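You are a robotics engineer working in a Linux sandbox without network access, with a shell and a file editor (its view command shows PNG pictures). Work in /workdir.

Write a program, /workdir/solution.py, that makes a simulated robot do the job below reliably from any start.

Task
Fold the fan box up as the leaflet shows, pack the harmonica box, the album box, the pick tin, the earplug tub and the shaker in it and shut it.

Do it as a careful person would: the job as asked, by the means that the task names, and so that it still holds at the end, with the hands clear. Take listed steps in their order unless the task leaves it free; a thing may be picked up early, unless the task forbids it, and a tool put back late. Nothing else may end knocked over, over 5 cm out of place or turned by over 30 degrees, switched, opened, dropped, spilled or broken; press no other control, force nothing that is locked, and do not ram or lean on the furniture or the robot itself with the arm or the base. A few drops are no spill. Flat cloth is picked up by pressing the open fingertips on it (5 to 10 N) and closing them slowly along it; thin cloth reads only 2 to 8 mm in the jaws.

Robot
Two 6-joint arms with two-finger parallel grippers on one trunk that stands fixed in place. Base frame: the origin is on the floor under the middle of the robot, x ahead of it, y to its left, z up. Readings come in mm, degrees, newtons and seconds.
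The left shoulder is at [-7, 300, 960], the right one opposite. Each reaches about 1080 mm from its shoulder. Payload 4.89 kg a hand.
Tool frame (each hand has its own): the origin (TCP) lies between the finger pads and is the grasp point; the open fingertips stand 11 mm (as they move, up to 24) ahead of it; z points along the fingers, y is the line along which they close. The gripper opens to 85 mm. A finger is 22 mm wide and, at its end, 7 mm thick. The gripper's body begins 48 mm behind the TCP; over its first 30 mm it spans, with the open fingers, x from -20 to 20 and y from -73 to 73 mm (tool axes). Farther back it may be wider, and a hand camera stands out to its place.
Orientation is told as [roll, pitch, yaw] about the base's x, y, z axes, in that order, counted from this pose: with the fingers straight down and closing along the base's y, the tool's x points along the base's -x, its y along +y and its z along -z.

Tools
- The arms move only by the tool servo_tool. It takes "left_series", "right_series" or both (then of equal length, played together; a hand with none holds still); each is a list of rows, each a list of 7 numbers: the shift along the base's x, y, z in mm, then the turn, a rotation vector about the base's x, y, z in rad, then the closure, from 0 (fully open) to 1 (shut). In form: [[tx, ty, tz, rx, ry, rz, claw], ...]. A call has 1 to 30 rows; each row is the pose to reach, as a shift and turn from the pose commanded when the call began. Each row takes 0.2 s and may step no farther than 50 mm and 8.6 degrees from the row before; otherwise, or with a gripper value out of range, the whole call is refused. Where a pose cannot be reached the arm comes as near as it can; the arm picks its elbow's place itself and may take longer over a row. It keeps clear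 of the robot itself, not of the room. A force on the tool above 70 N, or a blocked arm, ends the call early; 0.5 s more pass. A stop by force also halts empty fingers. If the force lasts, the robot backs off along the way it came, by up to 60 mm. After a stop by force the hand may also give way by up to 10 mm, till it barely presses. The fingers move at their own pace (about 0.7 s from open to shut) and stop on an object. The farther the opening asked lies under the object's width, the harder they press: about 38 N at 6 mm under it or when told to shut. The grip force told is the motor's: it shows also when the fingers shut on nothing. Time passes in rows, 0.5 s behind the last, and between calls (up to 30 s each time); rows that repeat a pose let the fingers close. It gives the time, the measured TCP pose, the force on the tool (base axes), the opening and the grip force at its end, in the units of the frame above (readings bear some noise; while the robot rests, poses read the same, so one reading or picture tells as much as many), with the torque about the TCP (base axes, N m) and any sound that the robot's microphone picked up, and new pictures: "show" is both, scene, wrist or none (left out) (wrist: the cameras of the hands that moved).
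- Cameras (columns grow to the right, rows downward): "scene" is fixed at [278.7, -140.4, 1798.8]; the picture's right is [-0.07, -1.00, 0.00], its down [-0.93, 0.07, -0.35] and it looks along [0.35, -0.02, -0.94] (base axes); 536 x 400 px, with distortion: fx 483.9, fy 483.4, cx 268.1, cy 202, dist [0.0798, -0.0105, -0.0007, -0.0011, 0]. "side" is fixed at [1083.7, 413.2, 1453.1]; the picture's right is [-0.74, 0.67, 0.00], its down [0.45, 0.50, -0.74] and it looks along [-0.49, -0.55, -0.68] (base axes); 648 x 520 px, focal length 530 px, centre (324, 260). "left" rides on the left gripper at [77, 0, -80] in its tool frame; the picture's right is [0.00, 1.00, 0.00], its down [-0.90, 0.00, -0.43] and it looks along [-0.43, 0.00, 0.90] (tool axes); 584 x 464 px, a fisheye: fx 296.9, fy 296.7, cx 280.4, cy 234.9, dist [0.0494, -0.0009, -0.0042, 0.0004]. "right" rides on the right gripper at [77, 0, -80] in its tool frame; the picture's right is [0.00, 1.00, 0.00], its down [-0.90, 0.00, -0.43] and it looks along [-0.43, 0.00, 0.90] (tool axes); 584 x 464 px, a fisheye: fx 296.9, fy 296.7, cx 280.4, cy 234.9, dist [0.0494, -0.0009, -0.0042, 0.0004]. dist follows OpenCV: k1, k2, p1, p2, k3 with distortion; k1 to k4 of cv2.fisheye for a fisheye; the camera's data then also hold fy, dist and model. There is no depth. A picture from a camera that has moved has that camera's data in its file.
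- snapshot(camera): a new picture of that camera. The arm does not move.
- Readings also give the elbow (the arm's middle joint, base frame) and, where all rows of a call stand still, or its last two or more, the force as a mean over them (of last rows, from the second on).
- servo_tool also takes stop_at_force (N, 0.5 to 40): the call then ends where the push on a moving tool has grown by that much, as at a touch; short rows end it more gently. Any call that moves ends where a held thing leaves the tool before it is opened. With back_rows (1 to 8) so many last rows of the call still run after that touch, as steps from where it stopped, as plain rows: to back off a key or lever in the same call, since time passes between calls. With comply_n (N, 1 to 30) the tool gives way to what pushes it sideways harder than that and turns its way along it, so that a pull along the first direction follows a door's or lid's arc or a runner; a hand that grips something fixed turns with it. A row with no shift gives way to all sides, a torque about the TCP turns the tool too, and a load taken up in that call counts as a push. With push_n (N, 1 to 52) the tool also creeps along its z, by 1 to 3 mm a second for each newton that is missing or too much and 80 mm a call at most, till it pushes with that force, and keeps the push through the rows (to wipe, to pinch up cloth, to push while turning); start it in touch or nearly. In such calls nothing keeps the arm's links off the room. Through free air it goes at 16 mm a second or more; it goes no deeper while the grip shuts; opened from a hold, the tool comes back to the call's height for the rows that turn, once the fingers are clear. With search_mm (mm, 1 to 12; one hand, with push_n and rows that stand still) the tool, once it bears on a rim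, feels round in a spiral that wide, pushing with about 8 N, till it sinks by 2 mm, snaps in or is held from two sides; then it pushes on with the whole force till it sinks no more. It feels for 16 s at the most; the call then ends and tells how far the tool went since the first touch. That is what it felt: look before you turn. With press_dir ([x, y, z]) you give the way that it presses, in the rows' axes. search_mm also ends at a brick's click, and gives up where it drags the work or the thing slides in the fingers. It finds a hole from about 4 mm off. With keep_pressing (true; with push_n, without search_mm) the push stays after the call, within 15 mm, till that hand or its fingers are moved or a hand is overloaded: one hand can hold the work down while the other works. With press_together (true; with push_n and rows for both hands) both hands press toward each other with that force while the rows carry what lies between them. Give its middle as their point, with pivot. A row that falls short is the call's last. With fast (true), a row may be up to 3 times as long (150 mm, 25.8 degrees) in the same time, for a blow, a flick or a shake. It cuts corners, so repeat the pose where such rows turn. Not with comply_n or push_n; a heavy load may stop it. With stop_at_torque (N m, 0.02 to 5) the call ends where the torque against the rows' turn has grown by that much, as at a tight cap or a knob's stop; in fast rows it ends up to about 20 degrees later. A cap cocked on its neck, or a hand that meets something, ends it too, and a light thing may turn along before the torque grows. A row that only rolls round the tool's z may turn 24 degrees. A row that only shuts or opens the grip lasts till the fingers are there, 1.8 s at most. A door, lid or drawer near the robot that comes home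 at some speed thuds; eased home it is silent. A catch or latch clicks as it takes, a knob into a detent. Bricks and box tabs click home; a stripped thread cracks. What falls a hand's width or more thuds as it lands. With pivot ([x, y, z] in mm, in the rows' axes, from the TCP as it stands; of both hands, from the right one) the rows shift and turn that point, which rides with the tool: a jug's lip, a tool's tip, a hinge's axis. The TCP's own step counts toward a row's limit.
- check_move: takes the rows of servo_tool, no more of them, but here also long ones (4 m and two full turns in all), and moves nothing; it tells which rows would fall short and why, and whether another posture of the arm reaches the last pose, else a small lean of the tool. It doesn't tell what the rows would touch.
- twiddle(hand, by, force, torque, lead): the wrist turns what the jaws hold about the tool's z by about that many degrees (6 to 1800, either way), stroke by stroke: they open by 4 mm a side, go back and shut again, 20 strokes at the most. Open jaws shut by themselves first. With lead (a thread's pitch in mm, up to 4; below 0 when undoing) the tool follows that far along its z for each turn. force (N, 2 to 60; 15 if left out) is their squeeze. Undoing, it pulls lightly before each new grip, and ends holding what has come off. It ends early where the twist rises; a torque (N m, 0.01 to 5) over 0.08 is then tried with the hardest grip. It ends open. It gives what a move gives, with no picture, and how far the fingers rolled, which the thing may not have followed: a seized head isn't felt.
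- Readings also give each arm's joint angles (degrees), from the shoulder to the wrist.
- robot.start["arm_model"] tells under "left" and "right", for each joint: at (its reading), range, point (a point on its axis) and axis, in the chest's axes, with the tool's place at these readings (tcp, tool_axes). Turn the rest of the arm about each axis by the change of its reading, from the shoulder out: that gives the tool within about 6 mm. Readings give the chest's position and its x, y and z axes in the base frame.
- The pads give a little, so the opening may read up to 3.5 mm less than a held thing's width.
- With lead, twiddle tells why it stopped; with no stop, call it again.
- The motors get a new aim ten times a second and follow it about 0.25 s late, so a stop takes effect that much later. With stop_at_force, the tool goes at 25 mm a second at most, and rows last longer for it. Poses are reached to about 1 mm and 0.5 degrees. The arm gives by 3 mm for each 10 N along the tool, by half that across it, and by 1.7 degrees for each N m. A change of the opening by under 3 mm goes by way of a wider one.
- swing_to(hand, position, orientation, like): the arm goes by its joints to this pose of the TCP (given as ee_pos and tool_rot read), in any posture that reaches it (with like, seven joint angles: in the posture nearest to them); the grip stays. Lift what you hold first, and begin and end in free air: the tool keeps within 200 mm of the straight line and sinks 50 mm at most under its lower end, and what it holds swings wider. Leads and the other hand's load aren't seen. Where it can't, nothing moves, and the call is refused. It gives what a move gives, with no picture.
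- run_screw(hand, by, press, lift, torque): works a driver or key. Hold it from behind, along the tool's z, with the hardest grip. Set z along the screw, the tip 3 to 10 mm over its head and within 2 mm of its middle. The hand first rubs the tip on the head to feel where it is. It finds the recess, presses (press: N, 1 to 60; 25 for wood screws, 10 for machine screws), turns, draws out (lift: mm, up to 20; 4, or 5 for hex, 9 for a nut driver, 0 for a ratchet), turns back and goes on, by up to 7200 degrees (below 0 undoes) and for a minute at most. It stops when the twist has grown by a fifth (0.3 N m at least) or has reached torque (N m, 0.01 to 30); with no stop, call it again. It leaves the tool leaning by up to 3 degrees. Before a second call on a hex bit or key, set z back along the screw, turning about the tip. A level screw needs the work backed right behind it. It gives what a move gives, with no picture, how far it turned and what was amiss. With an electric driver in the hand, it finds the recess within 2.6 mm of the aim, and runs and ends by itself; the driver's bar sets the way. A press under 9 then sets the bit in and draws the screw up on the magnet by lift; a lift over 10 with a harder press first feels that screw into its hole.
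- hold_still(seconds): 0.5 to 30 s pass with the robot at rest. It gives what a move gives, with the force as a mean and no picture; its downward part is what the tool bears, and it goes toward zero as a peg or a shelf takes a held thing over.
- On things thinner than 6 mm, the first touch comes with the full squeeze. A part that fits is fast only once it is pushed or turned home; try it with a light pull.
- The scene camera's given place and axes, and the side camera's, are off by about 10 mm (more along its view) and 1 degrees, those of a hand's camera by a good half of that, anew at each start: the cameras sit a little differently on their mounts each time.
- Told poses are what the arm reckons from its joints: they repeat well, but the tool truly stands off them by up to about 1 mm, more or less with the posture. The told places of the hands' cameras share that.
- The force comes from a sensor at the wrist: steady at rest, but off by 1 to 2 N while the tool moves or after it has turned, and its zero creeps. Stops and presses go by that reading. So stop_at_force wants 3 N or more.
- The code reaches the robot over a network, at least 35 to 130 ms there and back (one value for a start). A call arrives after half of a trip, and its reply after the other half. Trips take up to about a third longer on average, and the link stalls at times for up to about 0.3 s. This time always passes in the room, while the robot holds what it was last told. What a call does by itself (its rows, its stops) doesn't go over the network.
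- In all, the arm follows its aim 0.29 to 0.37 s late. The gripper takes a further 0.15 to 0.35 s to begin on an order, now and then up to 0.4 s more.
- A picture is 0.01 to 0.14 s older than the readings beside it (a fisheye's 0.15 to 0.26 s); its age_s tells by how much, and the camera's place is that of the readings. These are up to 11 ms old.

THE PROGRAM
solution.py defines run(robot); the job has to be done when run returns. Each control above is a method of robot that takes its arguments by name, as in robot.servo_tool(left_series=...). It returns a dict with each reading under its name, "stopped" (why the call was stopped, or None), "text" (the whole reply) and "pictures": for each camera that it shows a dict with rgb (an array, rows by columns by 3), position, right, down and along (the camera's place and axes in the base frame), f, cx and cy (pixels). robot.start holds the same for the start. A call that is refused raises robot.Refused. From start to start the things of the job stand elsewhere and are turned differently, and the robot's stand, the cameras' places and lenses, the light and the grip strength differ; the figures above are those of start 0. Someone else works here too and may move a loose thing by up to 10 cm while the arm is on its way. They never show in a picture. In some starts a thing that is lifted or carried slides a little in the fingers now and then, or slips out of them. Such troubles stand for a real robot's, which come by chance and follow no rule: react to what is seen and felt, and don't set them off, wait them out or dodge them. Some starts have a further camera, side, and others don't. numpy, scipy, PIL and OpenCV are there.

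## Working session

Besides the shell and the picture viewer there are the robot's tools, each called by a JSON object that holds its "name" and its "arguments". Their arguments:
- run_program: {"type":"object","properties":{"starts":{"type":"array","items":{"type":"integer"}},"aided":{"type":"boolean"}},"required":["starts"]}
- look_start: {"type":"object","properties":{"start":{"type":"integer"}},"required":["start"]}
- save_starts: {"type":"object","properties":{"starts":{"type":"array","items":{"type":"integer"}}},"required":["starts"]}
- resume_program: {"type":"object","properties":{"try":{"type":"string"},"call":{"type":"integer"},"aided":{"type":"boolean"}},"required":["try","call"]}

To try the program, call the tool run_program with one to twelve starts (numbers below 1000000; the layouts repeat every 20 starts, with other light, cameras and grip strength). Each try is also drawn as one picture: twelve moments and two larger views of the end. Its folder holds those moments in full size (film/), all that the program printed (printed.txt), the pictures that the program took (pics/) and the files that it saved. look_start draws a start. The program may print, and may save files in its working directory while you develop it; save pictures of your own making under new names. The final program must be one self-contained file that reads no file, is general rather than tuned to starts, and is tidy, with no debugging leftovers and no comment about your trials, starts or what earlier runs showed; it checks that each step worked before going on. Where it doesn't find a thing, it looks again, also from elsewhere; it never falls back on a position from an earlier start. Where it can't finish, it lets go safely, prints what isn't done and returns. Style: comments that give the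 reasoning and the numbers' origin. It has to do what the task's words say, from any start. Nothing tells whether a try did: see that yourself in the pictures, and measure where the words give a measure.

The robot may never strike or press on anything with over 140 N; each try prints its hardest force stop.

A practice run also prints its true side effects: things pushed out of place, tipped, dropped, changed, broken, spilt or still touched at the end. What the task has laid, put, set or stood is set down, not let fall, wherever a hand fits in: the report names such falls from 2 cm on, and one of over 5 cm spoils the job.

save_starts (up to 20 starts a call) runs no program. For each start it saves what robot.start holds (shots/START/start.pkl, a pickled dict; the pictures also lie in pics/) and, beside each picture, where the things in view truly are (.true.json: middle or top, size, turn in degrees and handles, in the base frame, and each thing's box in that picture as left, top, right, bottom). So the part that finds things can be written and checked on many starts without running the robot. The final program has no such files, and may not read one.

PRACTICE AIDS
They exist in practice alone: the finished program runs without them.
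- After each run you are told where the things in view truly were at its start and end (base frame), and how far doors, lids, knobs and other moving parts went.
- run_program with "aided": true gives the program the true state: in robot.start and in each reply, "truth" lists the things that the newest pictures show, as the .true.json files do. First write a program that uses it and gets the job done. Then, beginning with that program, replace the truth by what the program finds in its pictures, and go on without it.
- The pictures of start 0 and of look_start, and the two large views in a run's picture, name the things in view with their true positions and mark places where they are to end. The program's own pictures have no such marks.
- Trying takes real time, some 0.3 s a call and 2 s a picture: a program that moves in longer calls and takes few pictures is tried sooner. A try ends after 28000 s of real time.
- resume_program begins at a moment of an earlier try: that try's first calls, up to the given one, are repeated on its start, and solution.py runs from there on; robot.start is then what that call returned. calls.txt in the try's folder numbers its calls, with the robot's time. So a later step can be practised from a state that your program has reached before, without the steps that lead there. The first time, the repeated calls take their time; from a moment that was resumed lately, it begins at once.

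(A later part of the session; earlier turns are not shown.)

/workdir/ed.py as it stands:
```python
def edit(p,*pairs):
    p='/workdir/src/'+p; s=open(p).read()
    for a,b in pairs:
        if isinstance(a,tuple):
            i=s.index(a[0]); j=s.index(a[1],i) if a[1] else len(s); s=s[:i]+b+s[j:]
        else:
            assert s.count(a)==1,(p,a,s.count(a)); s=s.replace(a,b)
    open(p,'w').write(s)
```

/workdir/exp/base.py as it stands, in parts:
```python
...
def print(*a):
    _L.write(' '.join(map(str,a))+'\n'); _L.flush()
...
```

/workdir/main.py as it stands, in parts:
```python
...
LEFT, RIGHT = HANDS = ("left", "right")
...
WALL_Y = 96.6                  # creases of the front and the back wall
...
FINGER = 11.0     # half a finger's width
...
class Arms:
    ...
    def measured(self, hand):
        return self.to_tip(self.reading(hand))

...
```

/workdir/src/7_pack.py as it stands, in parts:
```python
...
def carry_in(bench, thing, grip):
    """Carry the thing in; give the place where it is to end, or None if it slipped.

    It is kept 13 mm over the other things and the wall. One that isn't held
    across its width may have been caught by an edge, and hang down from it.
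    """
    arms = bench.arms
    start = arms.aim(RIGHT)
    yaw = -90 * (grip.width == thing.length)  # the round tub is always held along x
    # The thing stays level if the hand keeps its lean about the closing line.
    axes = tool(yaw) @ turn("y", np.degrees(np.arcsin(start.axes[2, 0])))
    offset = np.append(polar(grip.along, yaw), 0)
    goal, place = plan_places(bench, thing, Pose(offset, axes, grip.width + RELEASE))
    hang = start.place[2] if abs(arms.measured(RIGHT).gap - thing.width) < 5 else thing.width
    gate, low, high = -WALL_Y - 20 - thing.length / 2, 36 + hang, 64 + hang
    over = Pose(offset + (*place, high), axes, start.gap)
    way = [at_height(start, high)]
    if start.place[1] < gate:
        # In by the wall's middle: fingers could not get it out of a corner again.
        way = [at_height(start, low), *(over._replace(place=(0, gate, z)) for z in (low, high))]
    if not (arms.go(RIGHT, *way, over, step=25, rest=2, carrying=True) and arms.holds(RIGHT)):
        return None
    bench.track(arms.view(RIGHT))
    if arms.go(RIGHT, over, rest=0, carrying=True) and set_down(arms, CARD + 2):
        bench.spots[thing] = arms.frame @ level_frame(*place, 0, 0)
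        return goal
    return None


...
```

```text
truly, at the start (base frame, mm): fan box middle [614.0, 40.0, 741.0], turned 14.0 degrees; harmonica box middle [640.0, -283.0, 751.0], turned 89.0 degrees; fan box inside top [614.0, 42.0, 743.0], turned 14.0 degrees; album box middle [715.0, -265.0, 749.0], turned -15.0 degrees; pick tin middle [541.0, -213.0, 749.0], turned -97.0 degrees; earplug tub middle [569.0, -369.0, 750.0], turned -158.0 degrees; shaker middle [664.0, -400.0, 751.0], turned 137.0 degrees; fan box right side middle [726.0, 69.0, 741.0], turned to 0.0 degrees (shut 90.0, open 0.0); fan box back wall middle [584.0, 157.0, 741.0], turned to -0.0 degrees (shut 90.0, open 0.0); fan box right back ear middle [696.0, 186.0, 741.0], turned to 0.0 degrees (shut 90.0, open 0.0); fan box front wall middle [645.0, -77.0, 741.0], turned to -0.0 degrees (shut 90.0, open 0.0); fan box left side middle [502.0, 12.0, 741.0], turned to 0.0 degrees (shut 90.0, open 0.0); fan box right front ear middle [757.0, -49.0, 741.0], turned to -0.0 degrees (shut 90.0, open 0.0); fan box wall top middle [651.0, -103.0, 741.0], turned to -0.0 degrees (shut 90.0, open 0.0); fan box left back ear middle [472.0, 128.0, 741.0], turned to 0.0 degrees (shut 90.0, open 0.0); fan box inner wall middle [658.0, -129.0, 741.0], turned to 0.0 degrees (shut 90.0, open 0.0)
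truly, at the end (base frame, mm): fan box middle [579.0, -30.0, 741.0], turned 0.0 degrees; harmonica box middle [564.0, 43.0, 754.0], turned 178.0 degrees; fan box inside top [579.0, -28.0, 743.0], turned 0.0 degrees; album box middle [542.0, -14.0, 752.0], turned 0.0 degrees; pick tin middle [625.0, -14.0, 752.0], turned 0.0 degrees; earplug tub middle [611.0, -68.0, 753.0], turned 112.0 degrees; shaker middle [548.0, -69.0, 754.0], turned 180.0 degrees; fan box wall top middle [578.0, -123.0, 790.0], turned to 85.0 degrees (shut 90.0, open 0.0); fan box front wall middle [578.0, -126.0, 766.0], turned to 89.4 degrees (shut 90.0, open 0.0); fan box inner wall middle [578.0, -119.0, 766.0], turned to 94.1 degrees (shut 90.0, open 0.0); fan box lid flap middle [578.0, -115.0, 764.0], turned to 87.2 degrees (shut 90.0, open 0.0); fan box left front ear middle [516.0, -123.0, 766.0], turned to 89.6 degrees (shut 90.0, open 0.0); fan box right front ear middle [641.0, -123.0, 766.0], turned to 89.6 degrees (shut 90.0, open 0.0); fan box lid middle [579.0, -24.0, 787.0], turned to 92.8 degrees (shut 90.0, open 0.0); fan box left back ear middle [514.0, 64.0, 766.0], turned to 89.5 degrees (shut 90.0, open 0.0); fan box back wall middle [579.0, 67.0, 766.0], turned to 88.9 degrees (shut 90.0, open 0.0)
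truly, parts that move: fan box right side turns from 90 (shut) to 0 (open) degrees: 0 at the start, 0 to 157 on the way, 89.2 at the end; fan box back wall turns from 90 (shut) to 0 (open) degrees: -0 at the start, -0.2 to 90.6 on the way, 88.9 at the end; fan box right back ear turns from 90 (shut) to 0 (open) degrees: 0 at the start, -66.1 to 163.2 on the way, 89.8 at the end; fan box front wall turns from 90 (shut) to 0 (open) degrees: -0 at the start, -0.1 to 90.6 on the way, 89.4 at the end; fan box left side turns from 90 (shut) to 0 (open) degrees: 0 at the start, 0 to 158.7 on the way, 89.2 at the end; fan box right front ear turns from 90 (shut) to 0 (open) degrees: -0 at the start, -66.2 to 163.2 on the way, 89.6 at the end; fan box wall top turns from 90 (shut) to 0 (open) degrees: -0 at the start, -0.9 to 90.9 on the way, 85 at the end; fan box left back ear turns from 90 (shut) to 0 (open) degrees: 0 at the start, -71.7 to 162.6 on the way, 89.5 at the end
The fan box is folded, packed and shut.

start 89: the program ran to its end; ended at 691 s after 307 calls; force stops 0; side effects: none; picture: runs/056_start89/film.png
truly, at the start (base frame, mm): fan box middle [541.0, -44.0, 741.0], turned -2.0 degrees; harmonica box middle [447.0, -297.0, 751.0], turned 11.0 degrees; fan box inside top [541.0, -42.0, 743.0], turned -2.0 degrees; album box middle [617.0, -437.0, 749.0], turned 7.0 degrees; pick tin middle [487.0, -365.0, 749.0], turned -3.0 degrees; earplug tub middle [423.0, -482.0, 750.0], turned -5.0 degrees; shaker middle [636.0, -288.0, 751.0], turned -133.0 degrees; fan box right side middle [656.0, -49.0, 741.0], turned to 0.0 degrees (shut 90.0, open 0.0); fan box front wall middle [536.0, -165.0, 741.0], turned to -0.0 degrees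 (shut 90.0, open 0.0); fan box wall top middle [534.0, -192.0, 741.0], turned to -0.0 degrees (shut 90.0, open 0.0); fan box left side middle [425.0, -39.0, 741.0], turned to 0.0 degrees (shut 90.0, open 0.0); fan box back wall middle [546.0, 77.0, 741.0], turned to -0.0 degrees (shut 90.0, open 0.0); fan box right front ear middle [651.0, -171.0, 741.0], turned to -0.0 degrees (shut 90.0, open 0.0); fan box inner wall middle [533.0, -219.0, 741.0], turned to 0.0 degrees (shut 90.0, open 0.0); fan box left front ear middle [420.0, -161.0, 741.0], turned to -0.0 degrees (shut 90.0, open 0.0); fan box right back ear middle [661.0, 71.0, 741.0], turned to 0.0 degrees (shut 90.0, open 0.0)
truly, at the end (base frame, mm): fan box middle [476.0, -34.0, 741.0], turned 0.0 degrees; harmonica box middle [461.0, 35.0, 754.0], turned 0.0 degrees; fan box inside top [476.0, -32.0, 743.0], turned 0.0 degrees; album box middle [439.0, -18.0, 752.0], turned 0.0 degrees; pick tin middle [521.0, -19.0, 752.0], turned 0.0 degrees; earplug tub middle [510.0, -74.0, 753.0], turned -96.0 degrees; shaker middle [442.0, -72.0, 754.0], turned 180.0 degrees; fan box wall top middle [475.0, -127.0, 790.0], turned to 86.2 degrees (shut 90.0, open 0.0); fan box front wall middle [475.0, -130.0, 766.0], turned to 89.4 degrees (shut 90.0, open 0.0); fan box inner wall middle [475.0, -123.0, 766.0], turned to 92.9 degrees (shut 90.0, open 0.0); fan box lid flap middle [475.0, -120.0, 763.0], turned to 87.3 degrees (shut 90.0, open 0.0); fan box left front ear middle [413.0, -127.0, 766.0], turned to 89.6 degrees (shut 90.0, open 0.0); fan box right front ear middle [538.0, -127.0, 766.0], turned to 89.6 degrees (shut 90.0, open 0.0); fan box lid middle [476.0, -28.0, 786.0], turned to 92.8 degrees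 (shut 90.0, open 0.0); fan box left back ear middle [412.0, 60.0, 766.0], turned to 89.5 degrees (shut 90.0, open 0.0); fan box back wall middle [476.0, 63.0, 766.0], turned to 89.3 degrees (shut 90.0, open 0.0)
truly, parts that move: fan box right side turns from 90 (shut) to 0 (open) degrees: 0 at the start, 0 to 157.4 on the way, 89.4 at the end; fan box front wall turns from 90 (shut) to 0 (open) degrees: -0 at the start, -0.1 to 90.6 on the way, 89.4 at the end; fan box wall top turns from 90 (shut) to 0 (open) degrees: -0 at the start, -0.7 to 92.7 on the way, 86.2 at the end; fan box left side turns from 90 (shut) to 0 (open) degrees: 0 at the start, 0 to 158.7 on the way, 89.5 at the end; fan box back wall turns from 90 (shut) to 0 (open) degrees: -0 at the start, -0.2 to 90.6 on the way, 89.3 at the end; fan box right front ear turns from 90 (shut) to 0 (open) degrees: -0 at the start, -67.4 to 162.7 on the way, 89.6 at the end; fan box inner wall turns from 90 (shut) to 0 (open) degrees: 0 at the start, 0 to 128.1 on the way, 92.9 at the end; fan box left front ear turns from 90 (shut) to 0 (open) degrees: -0 at the start, -71.7 to 164.2 on the way, 89.6 at the end
The fan box is folded, packed and shut.

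start 90: the program ran to its end; ended at 694 s after 303 calls; force stops 0; side effects: none; picture: runs/056_start90/film.png
truly, at the start (base frame, mm): fan box middle [634.0, 1.0, 741.0], turned 1.0 degrees; harmonica box middle [597.0, -315.0, 751.0], turned -119.0 degrees; fan box inside top [634.0, 3.0, 743.0], turned 1.0 degrees; album box middle [694.0, -497.0, 749.0], turned -117.0 degrees; pick tin middle [502.0, -379.0, 749.0], turned 108.0 degrees; earplug tub middle [581.0, -446.0, 750.0], turned 134.0 degrees; shaker middle [755.0, -304.0, 751.0], turned 110.0 degrees; fan box left side middle [518.0, 0.0, 741.0], turned to 0.0 degrees (shut 90.0, open 0.0); fan box left front ear middle [520.0, -122.0, 741.0], turned to -0.0 degrees (shut 90.0, open 0.0); fan box front wall middle [636.0, -119.0, 741.0], turned to -0.0 degrees (shut 90.0, open 0.0); fan box wall top middle [636.0, -147.0, 741.0], turned to -0.0 degrees (shut 90.0, open 0.0); fan box inner wall middle [636.0, -174.0, 741.0], turned to 0.0 degrees (shut 90.0, open 0.0); fan box left back ear middle [517.0, 120.0, 741.0], turned to 0.0 degrees (shut 90.0, open 0.0); fan box back wall middle [633.0, 122.0, 741.0], turned to -0.0 degrees (shut 90.0, open 0.0); fan box right side middle [750.0, 3.0, 741.0], turned to 0.0 degrees (shut 90.0, open 0.0); fan box right front ear middle [751.0, -119.0, 741.0], turned to -0.0 degrees (shut 90.0, open 0.0)
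truly, at the end (base frame, mm): fan box middle [579.0, -31.0, 741.0], turned -1.0 degrees; harmonica box middle [565.0, 38.0, 754.0], turned 179.0 degrees; fan box inside top [579.0, -30.0, 743.0], turned -1.0 degrees; album box middle [544.0, -16.0, 752.0], turned 179.0 degrees; pick tin middle [624.0, -18.0, 752.0], turned 179.0 degrees; earplug tub middle [611.0, -71.0, 753.0], turned 44.0 degrees; shaker middle [544.0, -71.0, 754.0], turned 179.0 degrees; fan box wall top middle [577.0, -125.0, 790.0], turned to 87.1 degrees (shut 90.0, open 0.0); fan box front wall middle [577.0, -128.0, 766.0], turned to 89.4 degrees (shut 90.0, open 0.0); fan box inner wall middle [577.0, -121.0, 766.0], turned to 92.1 degrees (shut 90.0, open 0.0); fan box lid flap middle [577.0, -117.0, 763.0], turned to 87.5 degrees (shut 90.0, open 0.0); fan box right front ear middle [639.0, -126.0, 766.0], turned to 89.6 degrees (shut 90.0, open 0.0); fan box left front ear middle [514.0, -124.0, 766.0], turned to 89.6 degrees (shut 90.0, open 0.0); fan box lid middle [579.0, -26.0, 786.0], turned to 92.6 degrees (shut 90.0, open 0.0); fan box left back ear middle [516.0, 63.0, 766.0], turned to 89.5 degrees (shut 90.0, open 0.0); fan box back wall middle [581.0, 65.0, 766.0], turned to 89.4 degrees (shut 90.0, open 0.0)
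truly, parts that move: fan box left side turns from 90 (shut) to 0 (open) degrees: 0 at the start, 0 to 158.7 on the way, 89.4 at the end; fan box left front ear turns from 90 (shut) to 0 (open) degrees: -0 at the start, -71.7 to 162.9 on the way, 89.6 at the end; fan box front wall turns from 90 (shut) to 0 (open) degrees: -0 at the start, -0.1 to 90.6 on the way, 89.4 at the end; fan box wall top turns from 90 (shut) to 0 (open) degrees: -0 at the start, -0 to 91.9 on the way, 87.1 at the end; fan box inner wall turns from 90 (shut) to 0 (open) degrees: 0 at the start, 0 to 113.1 on the way, 92.1 at the end; fan box left back ear turns from 90 (shut) to 0 (open) degrees: 0 at the start, -71.6 to 162.5 on the way, 89.5 at the end; fan box back wall turns from 90 (shut) to 0 (open) degrees: -0 at the start, -0.2 to 90.6 on the way, 89.4 at the end; fan box right side turns from 90 (shut) to 0 (open) degrees: 0 at the start, 0 to 155.9 on the way, 89.3 at the end
The fan box is folded, packed and shut.

start 91: the program ran to its end; ended at 763 s after 333 calls; force stops 0; side effects: none; picture: runs/056_start91/film.png
truly, at the start (base frame, mm): fan box middle [668.0, 19.0, 741.0], turned -8.0 degrees; harmonica box middle [602.0, -483.0, 751.0], turned 93.0 degrees; fan box inside top [668.0, 21.0, 743.0], turned -8.0 degrees; album box middle [708.0, -403.0, 749.0], turned -12.0 degrees; pick tin middle [654.0, -278.0, 749.0], turned 100.0 degrees; earplug tub middle [622.0, -375.0, 750.0], turned 64.0 degrees; shaker middle [745.0, -316.0, 751.0], turned 178.0 degrees; fan box left back ear middle [570.0, 154.0, 741.0], turned to 0.0 degrees (shut 90.0, open 0.0); fan box back wall middle [684.0, 138.0, 741.0], turned to -0.0 degrees (shut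 90.0, open 0.0); fan box left side middle [553.0, 35.0, 741.0], turned to 0.0 degrees (shut 90.0, open 0.0); fan box left lid wing middle [596.0, 271.0, 741.0], turned to 0.0 degrees (shut 90.0, open 0.0); fan box lid middle [700.0, 253.0, 741.0], turned to 0.0 degrees (shut 90.0, open 0.0); fan box right back ear middle [799.0, 122.0, 741.0], turned to 0.0 degrees (shut 90.0, open 0.0); fan box right side middle [782.0, 3.0, 741.0], turned to 0.0 degrees (shut 90.0, open 0.0); fan box front wall middle [651.0, -101.0, 741.0], turned to -0.0 degrees (shut 90.0, open 0.0); fan box left front ear middle [537.0, -87.0, 741.0], turned to -0.0 degrees (shut 90.0, open 0.0)
truly, at the end (base frame, mm): fan box middle [609.0, 114.0, 741.0], turned -1.0 degrees; harmonica box middle [593.0, 183.0, 754.0], turned 178.0 degrees; fan box inside top [609.0, 116.0, 743.0], turned -1.0 degrees; album box middle [573.0, 131.0, 752.0], turned 0.0 degrees; pick tin middle [653.0, 126.0, 752.0], turned 179.0 degrees; earplug tub middle [640.0, 72.0, 753.0], turned -27.0 degrees; shaker middle [574.0, 75.0, 754.0], turned 179.0 degrees; fan box wall top middle [607.0, 21.0, 790.0], turned to 83.8 degrees (shut 90.0, open 0.0); fan box front wall middle [607.0, 17.0, 766.0], turned to 89.4 degrees (shut 90.0, open 0.0); fan box inner wall middle [607.0, 24.0, 767.0], turned to 95.3 degrees (shut 90.0, open 0.0); fan box lid flap middle [607.0, 28.0, 766.0], turned to 88.3 degrees (shut 90.0, open 0.0); fan box left front ear middle [545.0, 22.0, 766.0], turned to 89.6 degrees (shut 90.0, open 0.0); fan box right front ear middle [670.0, 20.0, 766.0], turned to 89.6 degrees (shut 90.0, open 0.0); fan box lid middle [609.0, 120.0, 787.0], turned to 91.8 degrees (shut 90.0, open 0.0);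 fan box left back ear middle [545.0, 208.0, 766.0], turned to 89.5 degrees (shut 90.0, open 0.0); fan box back wall middle [610.0, 211.0, 766.0], turned to 89.4 degrees (shut 90.0, open 0.0)
truly, parts that move: fan box left back ear turns from 90 (shut) to 0 (open) degrees: 0 at the start, -69.2 to 162.9 on the way, 89.5 at the end; fan box back wall turns from 90 (shut) to 0 (open) degrees: -0 at the start, -0.2 to 90.6 on the way, 89.4 at the end; fan box left side turns from 90 (shut) to 0 (open) degrees: 0 at the start, 0 to 157.9 on the way, 89.2 at the end; fan box left lid wing turns from 90 (shut) to 0 (open) degrees: 0 at the start, -0.1 to 160 on the way, 93.5 at the end; fan box lid turns from 90 (shut) to 0 (open) degrees: 0 at the start, -1.2 to 91.8 on the way, 91.8 at the end; fan box right back ear turns from 90 (shut) to 0 (open) degrees: 0 at the start, -62.1 to 163.4 on the way, 89.6 at the end; fan box right side turns from 90 (shut) to 0 (open) degrees: 0 at the start, 0 to 155.8 on the way, 89.2 at the end; fan box front wall turns from 90 (shut) to 0 (open) degrees: -0 at the start, -0.1 to 90.7 on the way, 89.4 at the end
The fan box is folded, packed and shut.

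start 92: the program ran to its end; ended at 684 s after 297 calls; force stops 0; side effects: none; picture: runs/056_start92/film.png
truly, at the start (base frame, mm): fan box middle [789.0, -48.0, 741.0], turned -8.0 degrees; harmonica box middle [849.0, -438.0, 751.0], turned 178.0 degrees; fan box inside top [789.0, -46.0, 743.0], turned -8.0 degrees; album box middle [754.0, -318.0, 749.0], turned 85.0 degrees; pick tin middle [672.0, -298.0, 749.0], turned -51.0 degrees; earplug tub middle [858.0, -294.0, 750.0], turned -162.0 degrees; shaker middle [715.0, -450.0, 751.0], turned 136.0 degrees; fan box left back ear middle [692.0, 88.0, 741.0], turned to 0.0 degrees (shut 90.0, open 0.0); fan box left side middle [675.0, -31.0, 741.0], turned to 0.0 degrees (shut 90.0, open 0.0); fan box left lid wing middle [719.0, 204.0, 741.0], turned to 0.0 degrees (shut 90.0, open 0.0); fan box back wall middle [806.0, 72.0, 741.0], turned to -0.0 degrees (shut 90.0, open 0.0); fan box left front ear middle [657.0, -153.0, 741.0], turned to -0.0 degrees (shut 90.0, open 0.0); fan box lid middle [823.0, 186.0, 741.0], turned to 0.0 degrees (shut 90.0, open 0.0)
truly, at the end (base frame, mm): fan box middle [715.0, -31.0, 741.0], turned -1.0 degrees; harmonica box middle [699.0, 39.0, 754.0], turned 179.0 degrees; fan box inside top [715.0, -29.0, 743.0], turned -1.0 degrees; album box middle [678.0, -17.0, 752.0], turned 179.0 degrees; pick tin middle [759.0, -18.0, 752.0], turned -1.0 degrees; earplug tub middle [748.0, -72.0, 753.0], turned 107.0 degrees; shaker middle [682.0, -71.0, 754.0], turned 179.0 degrees; fan box wall top middle [714.0, -125.0, 790.0], turned to 83.7 degrees (shut 90.0, open 0.0); fan box front wall middle [714.0, -128.0, 766.0], turned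 to 89.4 degrees (shut 90.0, open 0.0); fan box inner wall middle [714.0, -121.0, 767.0], turned to 95.4 degrees (shut 90.0, open 0.0); fan box lid flap middle [714.0, -117.0, 765.0], turned to 86.6 degrees (shut 90.0, open 0.0); fan box left front ear middle [652.0, -124.0, 766.0], turned to 89.6 degrees (shut 90.0, open 0.0); fan box right front ear middle [777.0, -125.0, 766.0], turned to 89.6 degrees (shut 90.0, open 0.0); fan box lid middle [715.0, -25.0, 787.0], turned to 93.3 degrees (shut 90.0, open 0.0); fan box left back ear middle [652.0, 63.0, 766.0], turned to 89.5 degrees (shut 90.0, open 0.0); fan box back wall middle [717.0, 66.0, 766.0], turned to 88.4 degrees (shut 90.0, open 0.0)
truly, parts that move: fan box left back ear turns from 90 (shut) to 0 (open) degrees: 0 at the start, -71.2 to 163.1 on the way, 89.5 at the end; fan box left side turns from 90 (shut) to 0 (open) degrees: 0 at the start, 0 to 158.5 on the way, 89.2 at the end; fan box left lid wing turns from 90 (shut) to 0 (open) degrees: 0 at the start, -0.5 to 159.5 on the way, 93.1 at the end; fan box back wall turns from 90 (shut) to 0 (open) degrees: -0 at the start, -0.1 to 90.6 on the way, 88.4 at the end; fan box left front ear turns from 90 (shut) to 0 (open) degrees: -0 at the start, -71.2 to 163.2 on the way, 89.6 at the end; fan box lid turns from 90 (shut) to 0 (open) degrees: 0 at the start, -1.1 to 93.3 on the way, 93.3 at the end; fan box right back ear turns from 90 (shut) to 0 (open) degrees: 0 at the start, -66.1 to 162.9 on the way, 90.1 at the end; fan box inner wall turns from 90 (shut) to 0 (open) degrees: 0 at the start, 0 to 124.4 on the way, 95.4 at the end
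The fan box is folded, packed and shut.

start 93: the program ran to its end; ended at 707 s after 295 calls; force stops 0; side effects: none; picture: runs/056_start93/film.png
truly, at the start (base frame, mm): fan box middle [545.0, -38.0, 741.0], turned -21.0 degrees; harmonica box middle [409.0, -348.0, 751.0], turned -104.0 degrees; fan box inside top [546.0, -37.0, 743.0], turned -21.0 degrees; album box middle [612.0, -343.0, 749.0], turned -36.0 degrees; pick tin middle [560.0, -439.0, 749.0], turned 171.0 degrees; earplug tub middle [427.0, -541.0, 750.0], turned -165.0 degrees; shaker middle [578.0, -554.0, 751.0], turned 31.0 degrees; fan box back wall middle [588.0, 75.0, 741.0], turned to -0.0 degrees (shut 90.0, open 0.0); fan box right side middle [653.0, -79.0, 741.0], turned to 0.0 degrees (shut 90.0, open 0.0); fan box left side middle [437.0, 3.0, 741.0], turned to 0.0 degrees (shut 90.0, open 0.0); fan box right back ear middle [696.0, 33.0, 741.0], turned to 0.0 degrees (shut 90.0, open 0.0); fan box left back ear middle [480.0, 115.0, 741.0], turned to 0.0 degrees (shut 90.0, open 0.0); fan box front wall middle [502.0, -151.0, 741.0], turned to -0.0 degrees (shut 90.0, open 0.0); fan box wall top middle [492.0, -177.0, 741.0], turned to -0.0 degrees (shut 90.0, open 0.0); fan box right front ear middle [609.0, -194.0, 741.0], turned to -0.0 degrees (shut 90.0, open 0.0); fan box left front ear middle [394.0, -112.0, 741.0], turned to -0.0 degrees (shut 90.0, open 0.0)
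truly, at the end (base frame, mm): fan box middle [478.0, -40.0, 741.0], turned 0.0 degrees; harmonica box middle [463.0, 29.0, 754.0], turned 0.0 degrees; fan box inside top [478.0, -39.0, 743.0], turned 0.0 degrees; album box middle [442.0, -27.0, 752.0], turned 0.0 degrees; pick tin middle [522.0, -27.0, 752.0], turned 180.0 degrees; earplug tub middle [511.0, -80.0, 753.0], turned 105.0 degrees; shaker middle [443.0, -80.0, 754.0], turned 0.0 degrees; fan box wall top middle [478.0, -134.0, 790.0], turned to 85.4 degrees (shut 90.0, open 0.0); fan box front wall middle [478.0, -137.0, 766.0], turned to 89.4 degrees (shut 90.0, open 0.0); fan box inner wall middle [478.0, -130.0, 766.0], turned to 93.7 degrees (shut 90.0, open 0.0); fan box lid flap middle [478.0, -126.0, 767.0], turned to 87.9 degrees (shut 90.0, open 0.0); fan box left front ear middle [415.0, -134.0, 766.0], turned to 89.6 degrees (shut 90.0, open 0.0); fan box right front ear middle [540.0, -134.0, 766.0], turned to 89.6 degrees (shut 90.0, open 0.0); fan box lid middle [478.0, -35.0, 788.0], turned to 92.1 degrees (shut 90.0, open 0.0); fan box left back ear middle [413.0, 53.0, 766.0], turned to 89.5 degrees (shut 90.0, open 0.0); fan box back wall middle [478.0, 57.0, 766.0], turned to 88.9 degrees (shut 90.0, open 0.0)
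truly, parts that move: fan box back wall turns from 90 (shut) to 0 (open) degrees: -0 at the start, -0.2 to 90.6 on the way, 88.9 at the end; fan box right side turns from 90 (shut) to 0 (open) degrees: 0 at the start, 0 to 156.1 on the way, 89.2 at the end; fan box left side turns from 90 (shut) to 0 (open) degrees: 0 at the start, 0 to 158.4 on the way, 89.2 at the end; fan box right back ear turns from 90 (shut) to 0 (open) degrees: 0 at the start, -63.1 to 163.5 on the way, 89.6 at the end; fan box left back ear turns from 90 (shut) to 0 (open) degrees: 0 at the start, -70.9 to 163.1 on the way, 89.5 at the end; fan box front wall turns from 90 (shut) to 0 (open) degrees: -0 at the start, -0.1 to 90.7 on the way, 89.4 at the end; fan box wall top turns from 90 (shut) to 0 (open) degrees: -0 at the start, -0 to 90.6 on the way, 85.4 at the end; fan box right front ear turns from 90 (shut) to 0 (open) degrees: -0 at the start, -63.2 to 162.7 on the way, 89.6 at the end
The fan box is folded, packed and shut.
```

```bash
cd /workdir && cp solution.py exp/main_056.py && cat > seq.py <<'E'
import glob,cv2,numpy as np,re
def load(d):
    L=[l.split() for l in open(f'runs/{d}/calls.txt')]
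    code=''.join({'snapshot':'S','servo_tool':'.','hold_still':'H'}[l[3]] for l in L)
    fs=[f for f in sorted(glob.glob(f'runs/{d}/pics/*.png')) if not f.split('/')[-1].startswith('000')]
    snaps=[i for i,c in enumerate(code) if c=='S']
    return L,code,dict(zip(snaps,fs))
def tile(f,t):
    im=cv2.resize(cv2.imread(f)[:350,30:550],(364,245)); cv2.putText(im,t,(5,18),0,.6,(0,255,255),2); return im
def sheet(ims,out,n=5):
    ims=ims+[np.zeros_like(ims[0])]*(-len(ims)%n)
    cv2.imwrite(out,np.vstack([np.hstack(ims[i:i+n]) for i in range(0,len(ims),n)]))
E
python3 - <<'E'
from seq import *
for s in range(82,94):
    L,code,F=load(f'056_start{s}'); parts=code.split('H')
    print(s,[len(p) for p in parts], parts[-3] if len(parts[-3])!=89 else '')
L,code,F=load('056_start91')
print(code)
start=[m.start() for m in re.finditer('H',code)][-3]
sheet([tile(f,f'91 call {i+1}') for i,f in F.items() if i>start],'/tmp/s91.png')
E
```

```text
82 [29, 31, 94, 17, 30, 89, 2, 1] 
83 [29, 31, 94, 17, 30, 89, 2, 1] 
84 [29, 37, 98, 17, 30, 99, 2, 1] ...S..S.S....S.....S.S....S.....S.S....S.....S.S....S.....S.S.....S.S.S....S.....S.S...............
85 [29, 31, 83, 17, 30, 99, 2, 1] ...S..S.S....S.....S.S....S.....S.S....S.....S.S.....S.S.S....S.....S.S....S.....S.S...............
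86 [29, 31, 92, 17, 30, 89, 2, 1] 
87 [29, 31, 91, 17, 30, 89, 2, 1] 
88 [29, 31, 93, 17, 30, 89, 2, 1] 
89 [29, 31, 93, 17, 30, 97, 2, 1] ...S..S.S....S.....S.S.....S.S....S.....S.S....S.....S.S....S.....S.S....S.....S.S...............
90 [29, 33, 95, 17, 30, 89, 2, 1] 
91 [29, 31, 91, 17, 30, 125, 2, 1] ...S..S.S.....S.S....S.....S.S....S.....S.S....S.....S.S....S.....S.S....S.....S.S.S....S.....S.S....S.....S.S...............
92 [29, 31, 91, 17, 30, 89, 2, 1] 
93 [29, 31, 89, 17, 30, 89, 2, 1] 
SS.SS.SS.SS.SS....S.......S..H..S.S.S.......S.....S.......S..H..S...S.........S.S...S.........S.......S........................S.S.......S....S.......S..H..S...S.......S..H..S....S.......S....S.S...S...H...S..S.S.....S.S....S.....S.S....S.....S.S....S.....S.S....S.....S.S....S.....S.S.S....S.....S.S....S.....S.S...............H..HS
```

View /tmp/s91.png

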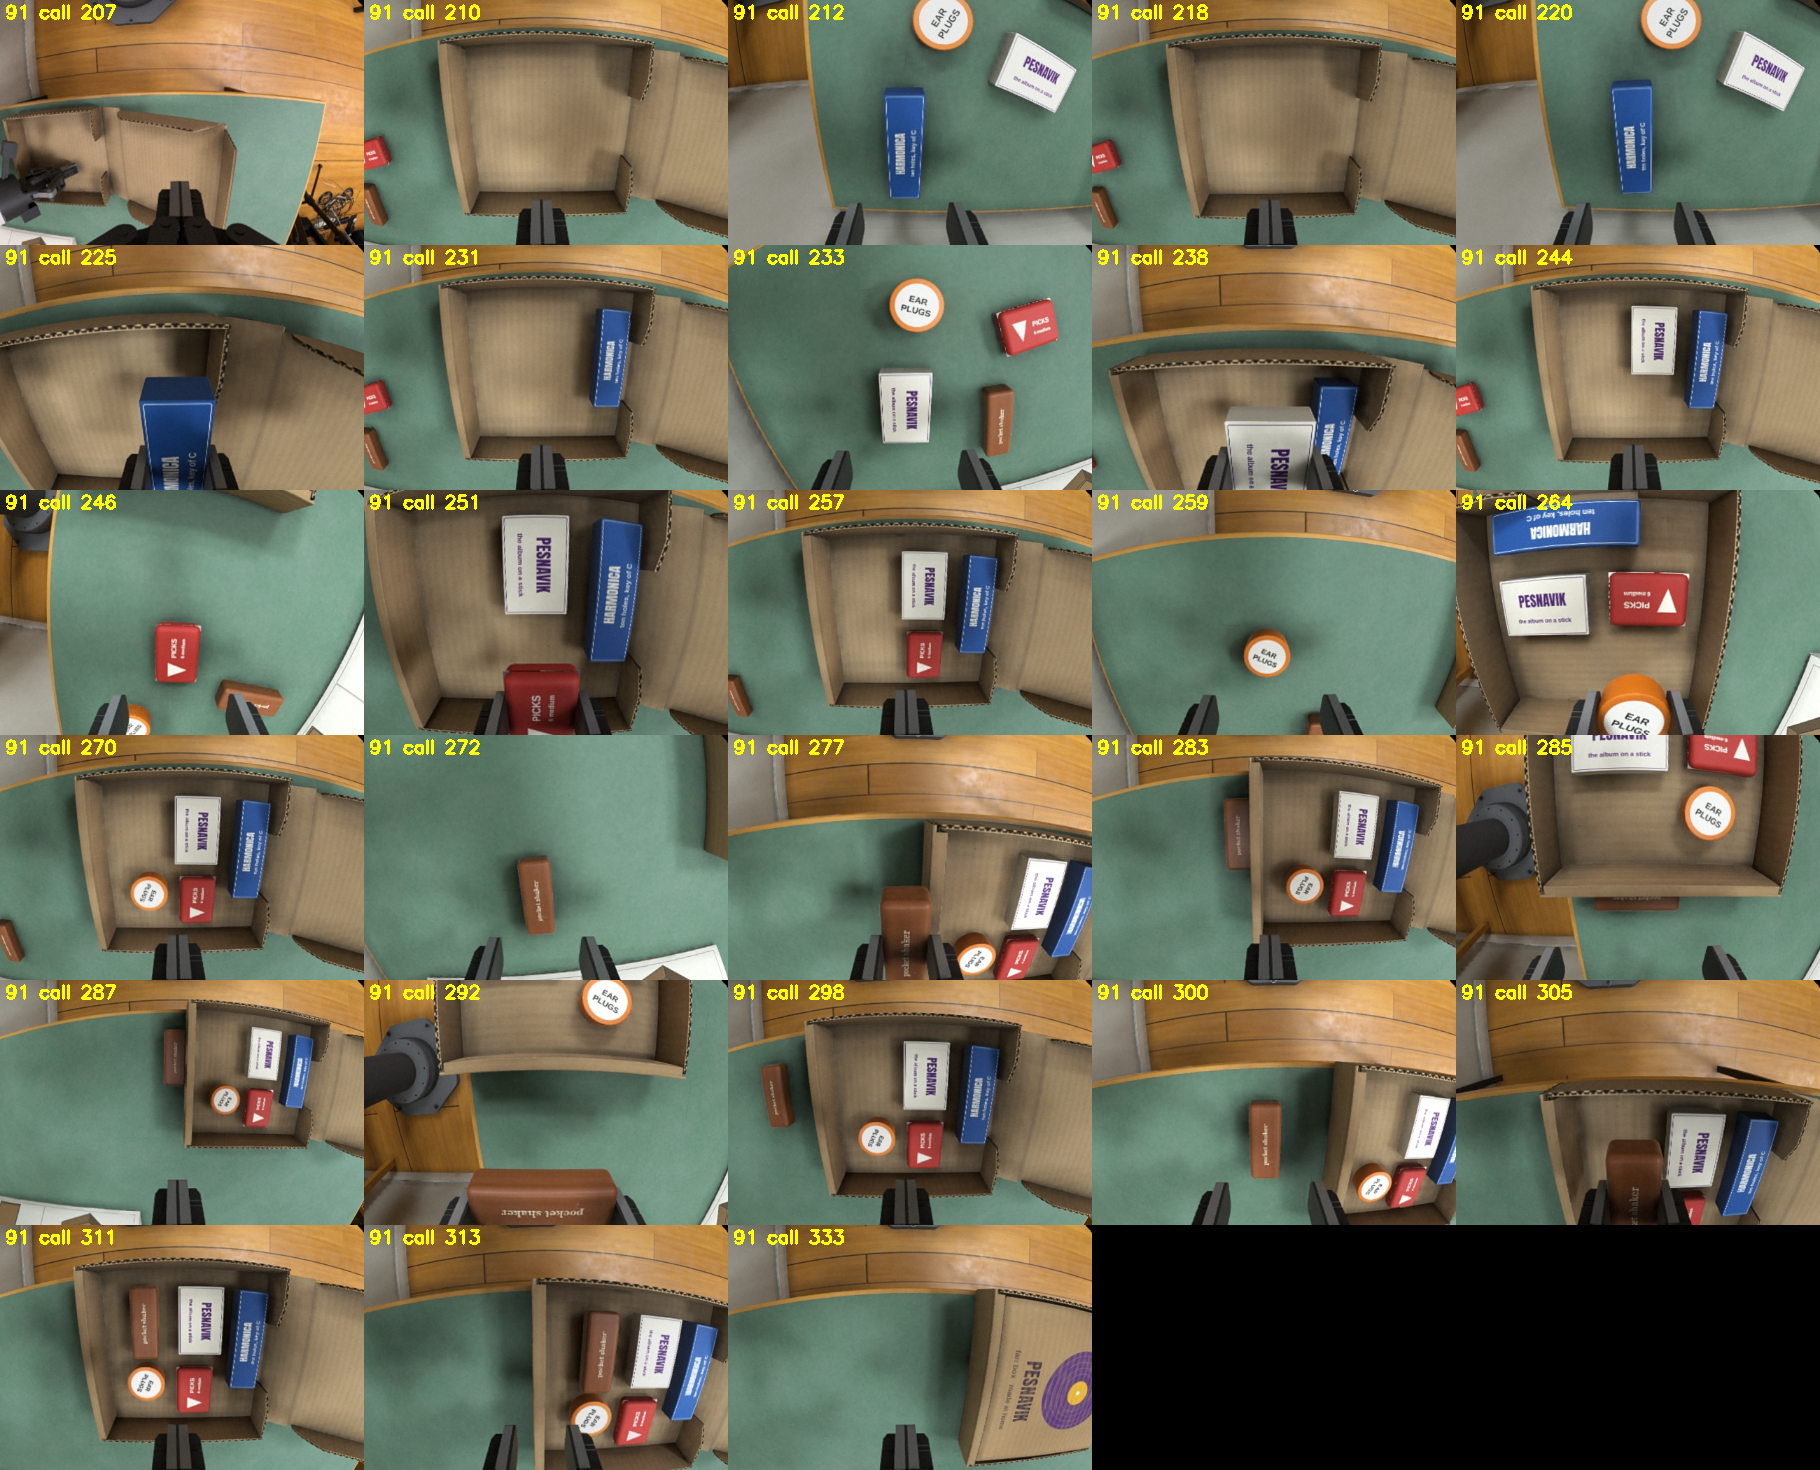

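```bash
cd /workdir && python3 - <<'E'
from seq import *
import json
L,code,F=load('056_start91')
for i,f in F.items():
    if 268<i<314:
        j=json.load(open(f[:-3]+'json')); print(i+1,L[i][1],f.split('/')[-1],np.round(j['position']),np.round(j['along'],2))
print(' '.join(f"{L[i][0]}:{float(L[i][1])-float(L[i-1][1]):.1f}{code[i]}" for i in list(range(210,226))+list(range(270,313))))
E
cat > solution.py <<'E'
def run(robot):
    print(robot.start["stopped"])
    print({k: v for k, v in robot.start.items() if k.endswith(("ee_pos", "contact_force", "finger_gap"))})
E
cat off.py | head -40; cat mkres
```

```text
270 609.6 316_right.png [569. -40. 975.] [ 0.43 -0.   -0.9 ]
272 614.2 318_right.png [ 667. -303.  932.] [ 0.42 -0.06 -0.9 ]
277 625.2 323_right.png [514. -71. 914.] [ 0.43  0.   -0.9 ]
283 633.9 329_right.png [558.  34. 975.] [ 0.43 -0.01 -0.9 ]
285 639.2 331_right.png [581.  72. 923.] [-0.01 -0.43 -0.9 ]
287 643.5 334_right.png [ 576.    3. 1044.] [ 0.43 -0.   -0.9 ]
292 656.7 339_right.png [586.  26. 937.] [-0.01 -0.43 -0.9 ]
298 670.8 345_right.png [550. 105. 975.] [ 0.43 -0.01 -0.9 ]
300 674.6 347_right.png [508. -41. 932.] [ 0.43 -0.01 -0.9 ]
305 684.3 353_right.png [495.  75. 913.] [ 0.43 -0.01 -0.9 ]
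311 695.6 359_right.png [550. 106. 975.] [ 0.43 -0.01 -0.9 ]
313 699.6 361_right.png [529.  24. 935.] [ 0.43 -0.01 -0.9 ]
211:5.2. 212:0.1S 213:1.9. 214:3.3. 215:1.7. 216:2.3. 217:3.6. 218:0.1S 219:5.6. 220:0.1S 221:2.2. 222:3.3. 223:1.8. 224:6.3. 225:0.1S 226:1.8. 271:4.5. 272:0.1S 273:1.3. 274:3.3. 275:1.8. 276:4.5. 277:0.1S 278:1.8. 279:2.0. 280:1.8. 281:1.1. 282:1.9. 283:0.1S 284:5.2. 285:0.1S 286:4.3. 287:0.0S 288:3.7. 289:3.4. 290:1.7. 291:4.3. 292:0.1S 293:1.5. 294:5.3. 295:1.8. 296:1.7. 297:3.7. 298:0.1S 299:3.7. 300:0.1S 301:1.4. 302:3.4. 303:1.7. 304:3.1. 305:0.1S 306:1.6. 307:4.2. 308:1.8. 309:1.7. 310:1.9. 311:0.1S 312:3.9. 313:0.1S
from main import *
import pickle,glob,json,time,sys,os
np.set_printoptions(precision=1,suppress=True,linewidth=200)
def loadv(f):
    c=json.load(open(f[:-4]+'.json')); c['rgb']=cv2.imread(f)[:,:,::-1].copy()
    v=View('left' if 'left' in f.split('/')[-1] else 'right',c); v.name=f.split('/')[-1][:-4]; return v
def files(d): return [f for f in sorted(glob.glob(d+'/pics/*.png')) if f.endswith(('left.png','right.png'))]
def rec(d): return pickle.load(open(d+'/rec.pkl','rb'))
def true_pose(T):
    M={'left side':(-91.5,0),'right side':(91.5,0),'front wall':(0,-96.6),'back wall':(0,96.6)}
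    if abs(T.get('fan box back wall',{'now':9})['now'])<1:
        M['lid']=(0,144.6)
        if abs(T.get('fan box lid',{'now':9})['now'])<1: M.update({'lid flap':(0,327.6),'left lid wing':(-86.7,236.2),'right lid wing':(86.7,236.2)})
    A=[];B=[]
    if 'fan box' in T: A=[(0,0)];B=[T['fan box']['centre'][:2]]
    for n,m in M.items():
        if 'fan box '+n in T: A.append(m);B.append(T['fan box '+n]['pivot'][:2])
    if len(A)<2: return np.full(4,np.nan)
    A=np.array(A)@[1,1j];B=np.array(B)@[1,1j]
    a=np.angle(np.sum((B-B.mean())*np.conj(A-A.mean()))); o=B.mean()-A.mean()*np.exp(1j*a)
    return np.array([o.real,o.imag,740,np.degrees(a)])
def draw(v,state,reach=4):
    im=cv2.resize(v.lens['rgb'][:,:,::-1],None,fx=1,fy=1); fr=panel_frames(state)
    o,f,_,_=silhouette(fr,v.eye(state))
    for p in v.project(state,in_world(fr,o,f)): cv2.circle(im,tuple(np.clip(np.round(p),-999,999).astype(int)),1,(0,0,255),-1)
    for p in match_edges(v,state,reach).pixels: cv2.circle(im,tuple(np.round(p).astype(int)),1,(255,255,0),-1)
    cv2.putText(im,v.name,(5,18),0,.6,(0,255,255),2)
    return im
def montage(ims,n=3,f='view/a.png'):
    ims=list(ims)
    while len(ims)%n: ims.append(ims[0]*0)
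    cv2.imwrite(f,np.vstack([np.hstack(ims[i:i+n]) for i in range(0,len(ims),n)]))
def run_files(d):
    ns=[r['n'] for r in rec(d) if r['call']=='snapshot']; fs=[f for f in files(d) if '/000_' not in f]
    assert len(ns)==len(fs),(len(ns),len(fs)); return dict(zip(ns,fs))
def marks(d): return pickle.load(open(d+'/views.pkl','rb'))
def fk(m,q):
    M=np.eye(4); out=[]
    for p,a,at,x in zip(m['point'],m['axis'],m['at'],q):
        out.append((apply(M,p)+(0,0,960),M[:3,:3]@a))
#!/usr/bin/env python3
# mkres RUN_startN STEP [exp.py]: solution.py = main + dev + resume mark (+ experiment)
import sys,pickle,os
n,b=pickle.load(open(f'/workdir/runs/{sys.argv[1]}/views.pkl','rb'))[1][sys.argv[2]]
open('/tmp/res.py','w').write(f'\n_RESUME = ({sys.argv[2]!r}, {b!r})\n'); print('step starts at call',n)
os.system('cd /workdir; ./build dev.py /tmp/res.py '+' '.join(sys.argv[3:]))
```

{"name": "resume_program", "arguments": {"try": "056_start91", "call": 276}}

```text
start 91: the program ran to its end; ended at 625 s after 0 calls; force stops 0; side effects: fan shaker is still touched; picture: runs/057_start91/film.png
truly, at the start (base frame, mm): fan box middle [668.0, 19.0, 741.0], turned -8.0 degrees; harmonica box middle [602.0, -483.0, 751.0], turned 93.0 degrees; fan box inside top [668.0, 21.0, 743.0], turned -8.0 degrees; album box middle [708.0, -403.0, 749.0], turned -12.0 degrees; pick tin middle [654.0, -278.0, 749.0], turned 100.0 degrees; earplug tub middle [622.0, -375.0, 750.0], turned 64.0 degrees; shaker middle [745.0, -316.0, 751.0], turned 178.0 degrees; fan box left back ear middle [570.0, 154.0, 741.0], turned to 0.0 degrees (shut 90.0, open 0.0); fan box back wall middle [684.0, 138.0, 741.0], turned to -0.0 degrees (shut 90.0, open 0.0); fan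 box left side middle [553.0, 35.0, 741.0], turned to 0.0 degrees (shut 90.0, open 0.0); fan box left lid wing middle [596.0, 271.0, 741.0], turned to 0.0 degrees (shut 90.0, open 0.0); fan box lid middle [700.0, 253.0, 741.0], turned to 0.0 degrees (shut 90.0, open 0.0); fan box right back ear middle [799.0, 122.0, 741.0], turned to 0.0 degrees (shut 90.0, open 0.0); fan box right side middle [782.0, 3.0, 741.0], turned to 0.0 degrees (shut 90.0, open 0.0); fan box front wall middle [651.0, -101.0, 741.0], turned to -0.0 degrees (shut 90.0, open 0.0); fan box left front ear middle [537.0, -87.0, 741.0], turned to -0.0 degrees (shut 90.0, open 0.0)
truly, at the end (base frame, mm): fan box middle [615.0, 42.0, 741.0], turned -1.0 degrees; harmonica box middle [600.0, 110.0, 754.0], turned 178.0 degrees; fan box inside top [615.0, 44.0, 743.0], turned -1.0 degrees; album box middle [580.0, 53.0, 752.0], turned -1.0 degrees; pick tin middle [660.0, 54.0, 752.0], turned 179.0 degrees; earplug tub middle [647.0, 0.0, 753.0], turned -27.0 degrees; shaker middle [593.0, -71.0, 802.0], turned 180.0 degrees; fan box wall top middle [613.0, -51.0, 790.0], turned to 86.5 degrees (shut 90.0, open 0.0); fan box front wall middle [613.0, -55.0, 766.0], turned to 89.4 degrees (shut 90.0, open 0.0); fan box inner wall middle [613.0, -48.0, 766.0], turned to 92.6 degrees (shut 90.0, open 0.0); fan box left front ear middle [551.0, -50.0, 766.0], turned to 89.6 degrees (shut 90.0, open 0.0); fan box right front ear middle [676.0, -52.0, 766.0], turned to 89.6 degrees (shut 90.0, open 0.0); fan box lid flap middle [620.0, 336.0, 884.0], turned to 51.3 degrees (shut 90.0, open 0.0); fan box left side middle [523.0, 44.0, 766.0], turned to 89.2 degrees (shut 90.0, open 0.0); fan box right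 side middle [707.0, 40.0, 766.0], turned to 89.2 degrees (shut 90.0, open 0.0); fan box left lid wing middle [533.0, 251.0, 834.0], turned to 93.5 degrees (shut 90.0, open 0.0)
truly, parts that move: fan box left back ear turns from 90 (shut) to 0 (open) degrees: 0 at the start, -69.2 to 162.9 on the way, 92 at the end; fan box back wall turns from 90 (shut) to 0 (open) degrees: -0 at the start, -0.2 to 85.8 on the way, 34.2 at the end; fan box left side turns from 90 (shut) to 0 (open) degrees: 0 at the start, 0 to 157.9 on the way, 89.2 at the end; fan box left lid wing turns from 90 (shut) to 0 (open) degrees: 0 at the start, -0.1 to 160 on the way, 93.5 at the end; fan box lid turns from 90 (shut) to 0 (open) degrees: 0 at the start, -0.9 to 7.5 on the way, -0.9 at the end; fan box right back ear turns from 90 (shut) to 0 (open) degrees: 0 at the start, -62.1 to 163.4 on the way, 91.5 at the end; fan box right side turns from 90 (shut) to 0 (open) degrees: 0 at the start, 0 to 155.8 on the way, 89.2 at the end; fan box front wall turns from 90 (shut) to 0 (open) degrees: -0 at the start, -0.1 to 90.7 on the way, 89.4 at the end
None
{'left_ee_pos': [559.6, 371.4, 1014.2], 'left_contact_force': [2.7, 1.8, 1.3], 'left_finger_gap': 0.0, 'right_ee_pos': [591.4, -71.1, 832.6], 'right_contact_force': [0.2, -0.1, -0.2], 'right_finger_gap': 28.0}
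```

```bash
cd /workdir && python3 - <<'E'
from ed import edit
edit('7_pack.py',
('''    It is kept 13 mm over the other things and the wall. One that isn't held
    across its width may have been caught by an edge, and hang down from it.
''','''    It clears the other things (23 mm) and the wall (51 mm) even if it slides
    down to the very tips. One that isn't held across its width may have been
    caught by an edge, and hang down from it by its diagonal.
'''),
('''    hang = start.place[2] if abs(arms.measured(RIGHT).gap - thing.width) < 5 else thing.width
    gate, low, high = -WALL_Y - 20 - thing.length / 2, 36 + hang, 64 + hang
''','''    across = abs(arms.measured(RIGHT).gap - thing.width) < 5
    hang = FINGER * abs(axes[2, 0]) + (thing.height if across else np.hypot(thing.width, thing.height))
    gate, low, high = -WALL_Y - 20 - thing.length / 2, 26 + hang, 55 + hang
'''))
E
./build && diff solution.py exp/main_056.py
python3 - <<'E'
from seq import *
ims=[]
for s in (84,85,89):
    L,code,F=load(f'056_start{s}')
    start=[m.start() for m in re.finditer('H',code)][-3]
    m=re.search(r'S\.S\.{5,6}S\.S(\.S)?',code[start:]); a=start+m.start(); b=start+m.end()
    print(s,' '.join(f"{L[i][0]}:{float(L[i][1])-float(L[i-1][1]):.1f}{code[i]}" for i in range(a,b)))
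    row=[tile(F[i],f'{s} call {i+1}') for i in range(a,b) if code[i]=='S']
    ims+=row+[np.zeros_like(row[0])]*(5-len(row))
sheet(ims,'/tmp/s8x.png')
for s in (84,90,86): print(s,'H'.join(load(f'056_start{s}')[1].split('H')[1:3]))
E
```

```text
1343,1345c1343,1344
<     It clears the other things (23 mm) and the wall (51 mm) even if it slides
<     down to the very tips. One that isn't held across its width may have been
<     caught by an edge, and hang down from it by its diagonal.
---
>     It is kept 13 mm over the other things and the wall. One that isn't held
>     across its width may have been caught by an edge, and hang down from it.
1354,1356c1353,1354
<     across = abs(arms.measured(RIGHT).gap - thing.width) < 5
<     hang = FINGER * abs(axes[2, 0]) + (thing.height if across else np.hypot(thing.width, thing.height))
<     gate, low, high = -WALL_Y - 20 - thing.length / 2, 26 + hang, 55 + hang
---
>     hang = start.place[2] if abs(arms.measured(RIGHT).gap - thing.width) < 5 else thing.width
>     gate, low, high = -WALL_Y - 20 - thing.length / 2, 36 + hang, 64 + hang
84 275:0.2S 276:4.3. 277:0.2S 278:1.3. 279:3.3. 280:1.7. 281:1.8. 282:3.7. 283:0.1S 284:4.7. 285:0.2S 286:2.0. 287:0.2S
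85 241:0.0S 242:4.9. 243:0.1S 244:1.5. 245:3.3. 246:1.7. 247:1.7. 248:4.1. 249:0.1S 250:5.0. 251:0.1S 252:1.9. 253:0.1S
89 225:0.1S 226:5.6. 227:0.1S 228:1.8. 229:3.3. 230:1.7. 231:1.7. 232:4.1. 233:0.1S 234:5.6. 235:0.1S
84 ..S.S.S.S.S.S.......S.....S.......S..H..S...S.........S.S...S..........S.......S........................S.S.S.S.S.......S....S.......S..
90 ..S.S.S.S.......S.....S.......S..H..S...S.........S.S...S.........S.......S..........................S.S.S.......S....S.......S..
86 ..S.S.S.......S.....S.......S..H..S...S.........S.S...S.........S.......S.........................S.S.......S....S.......S..
```

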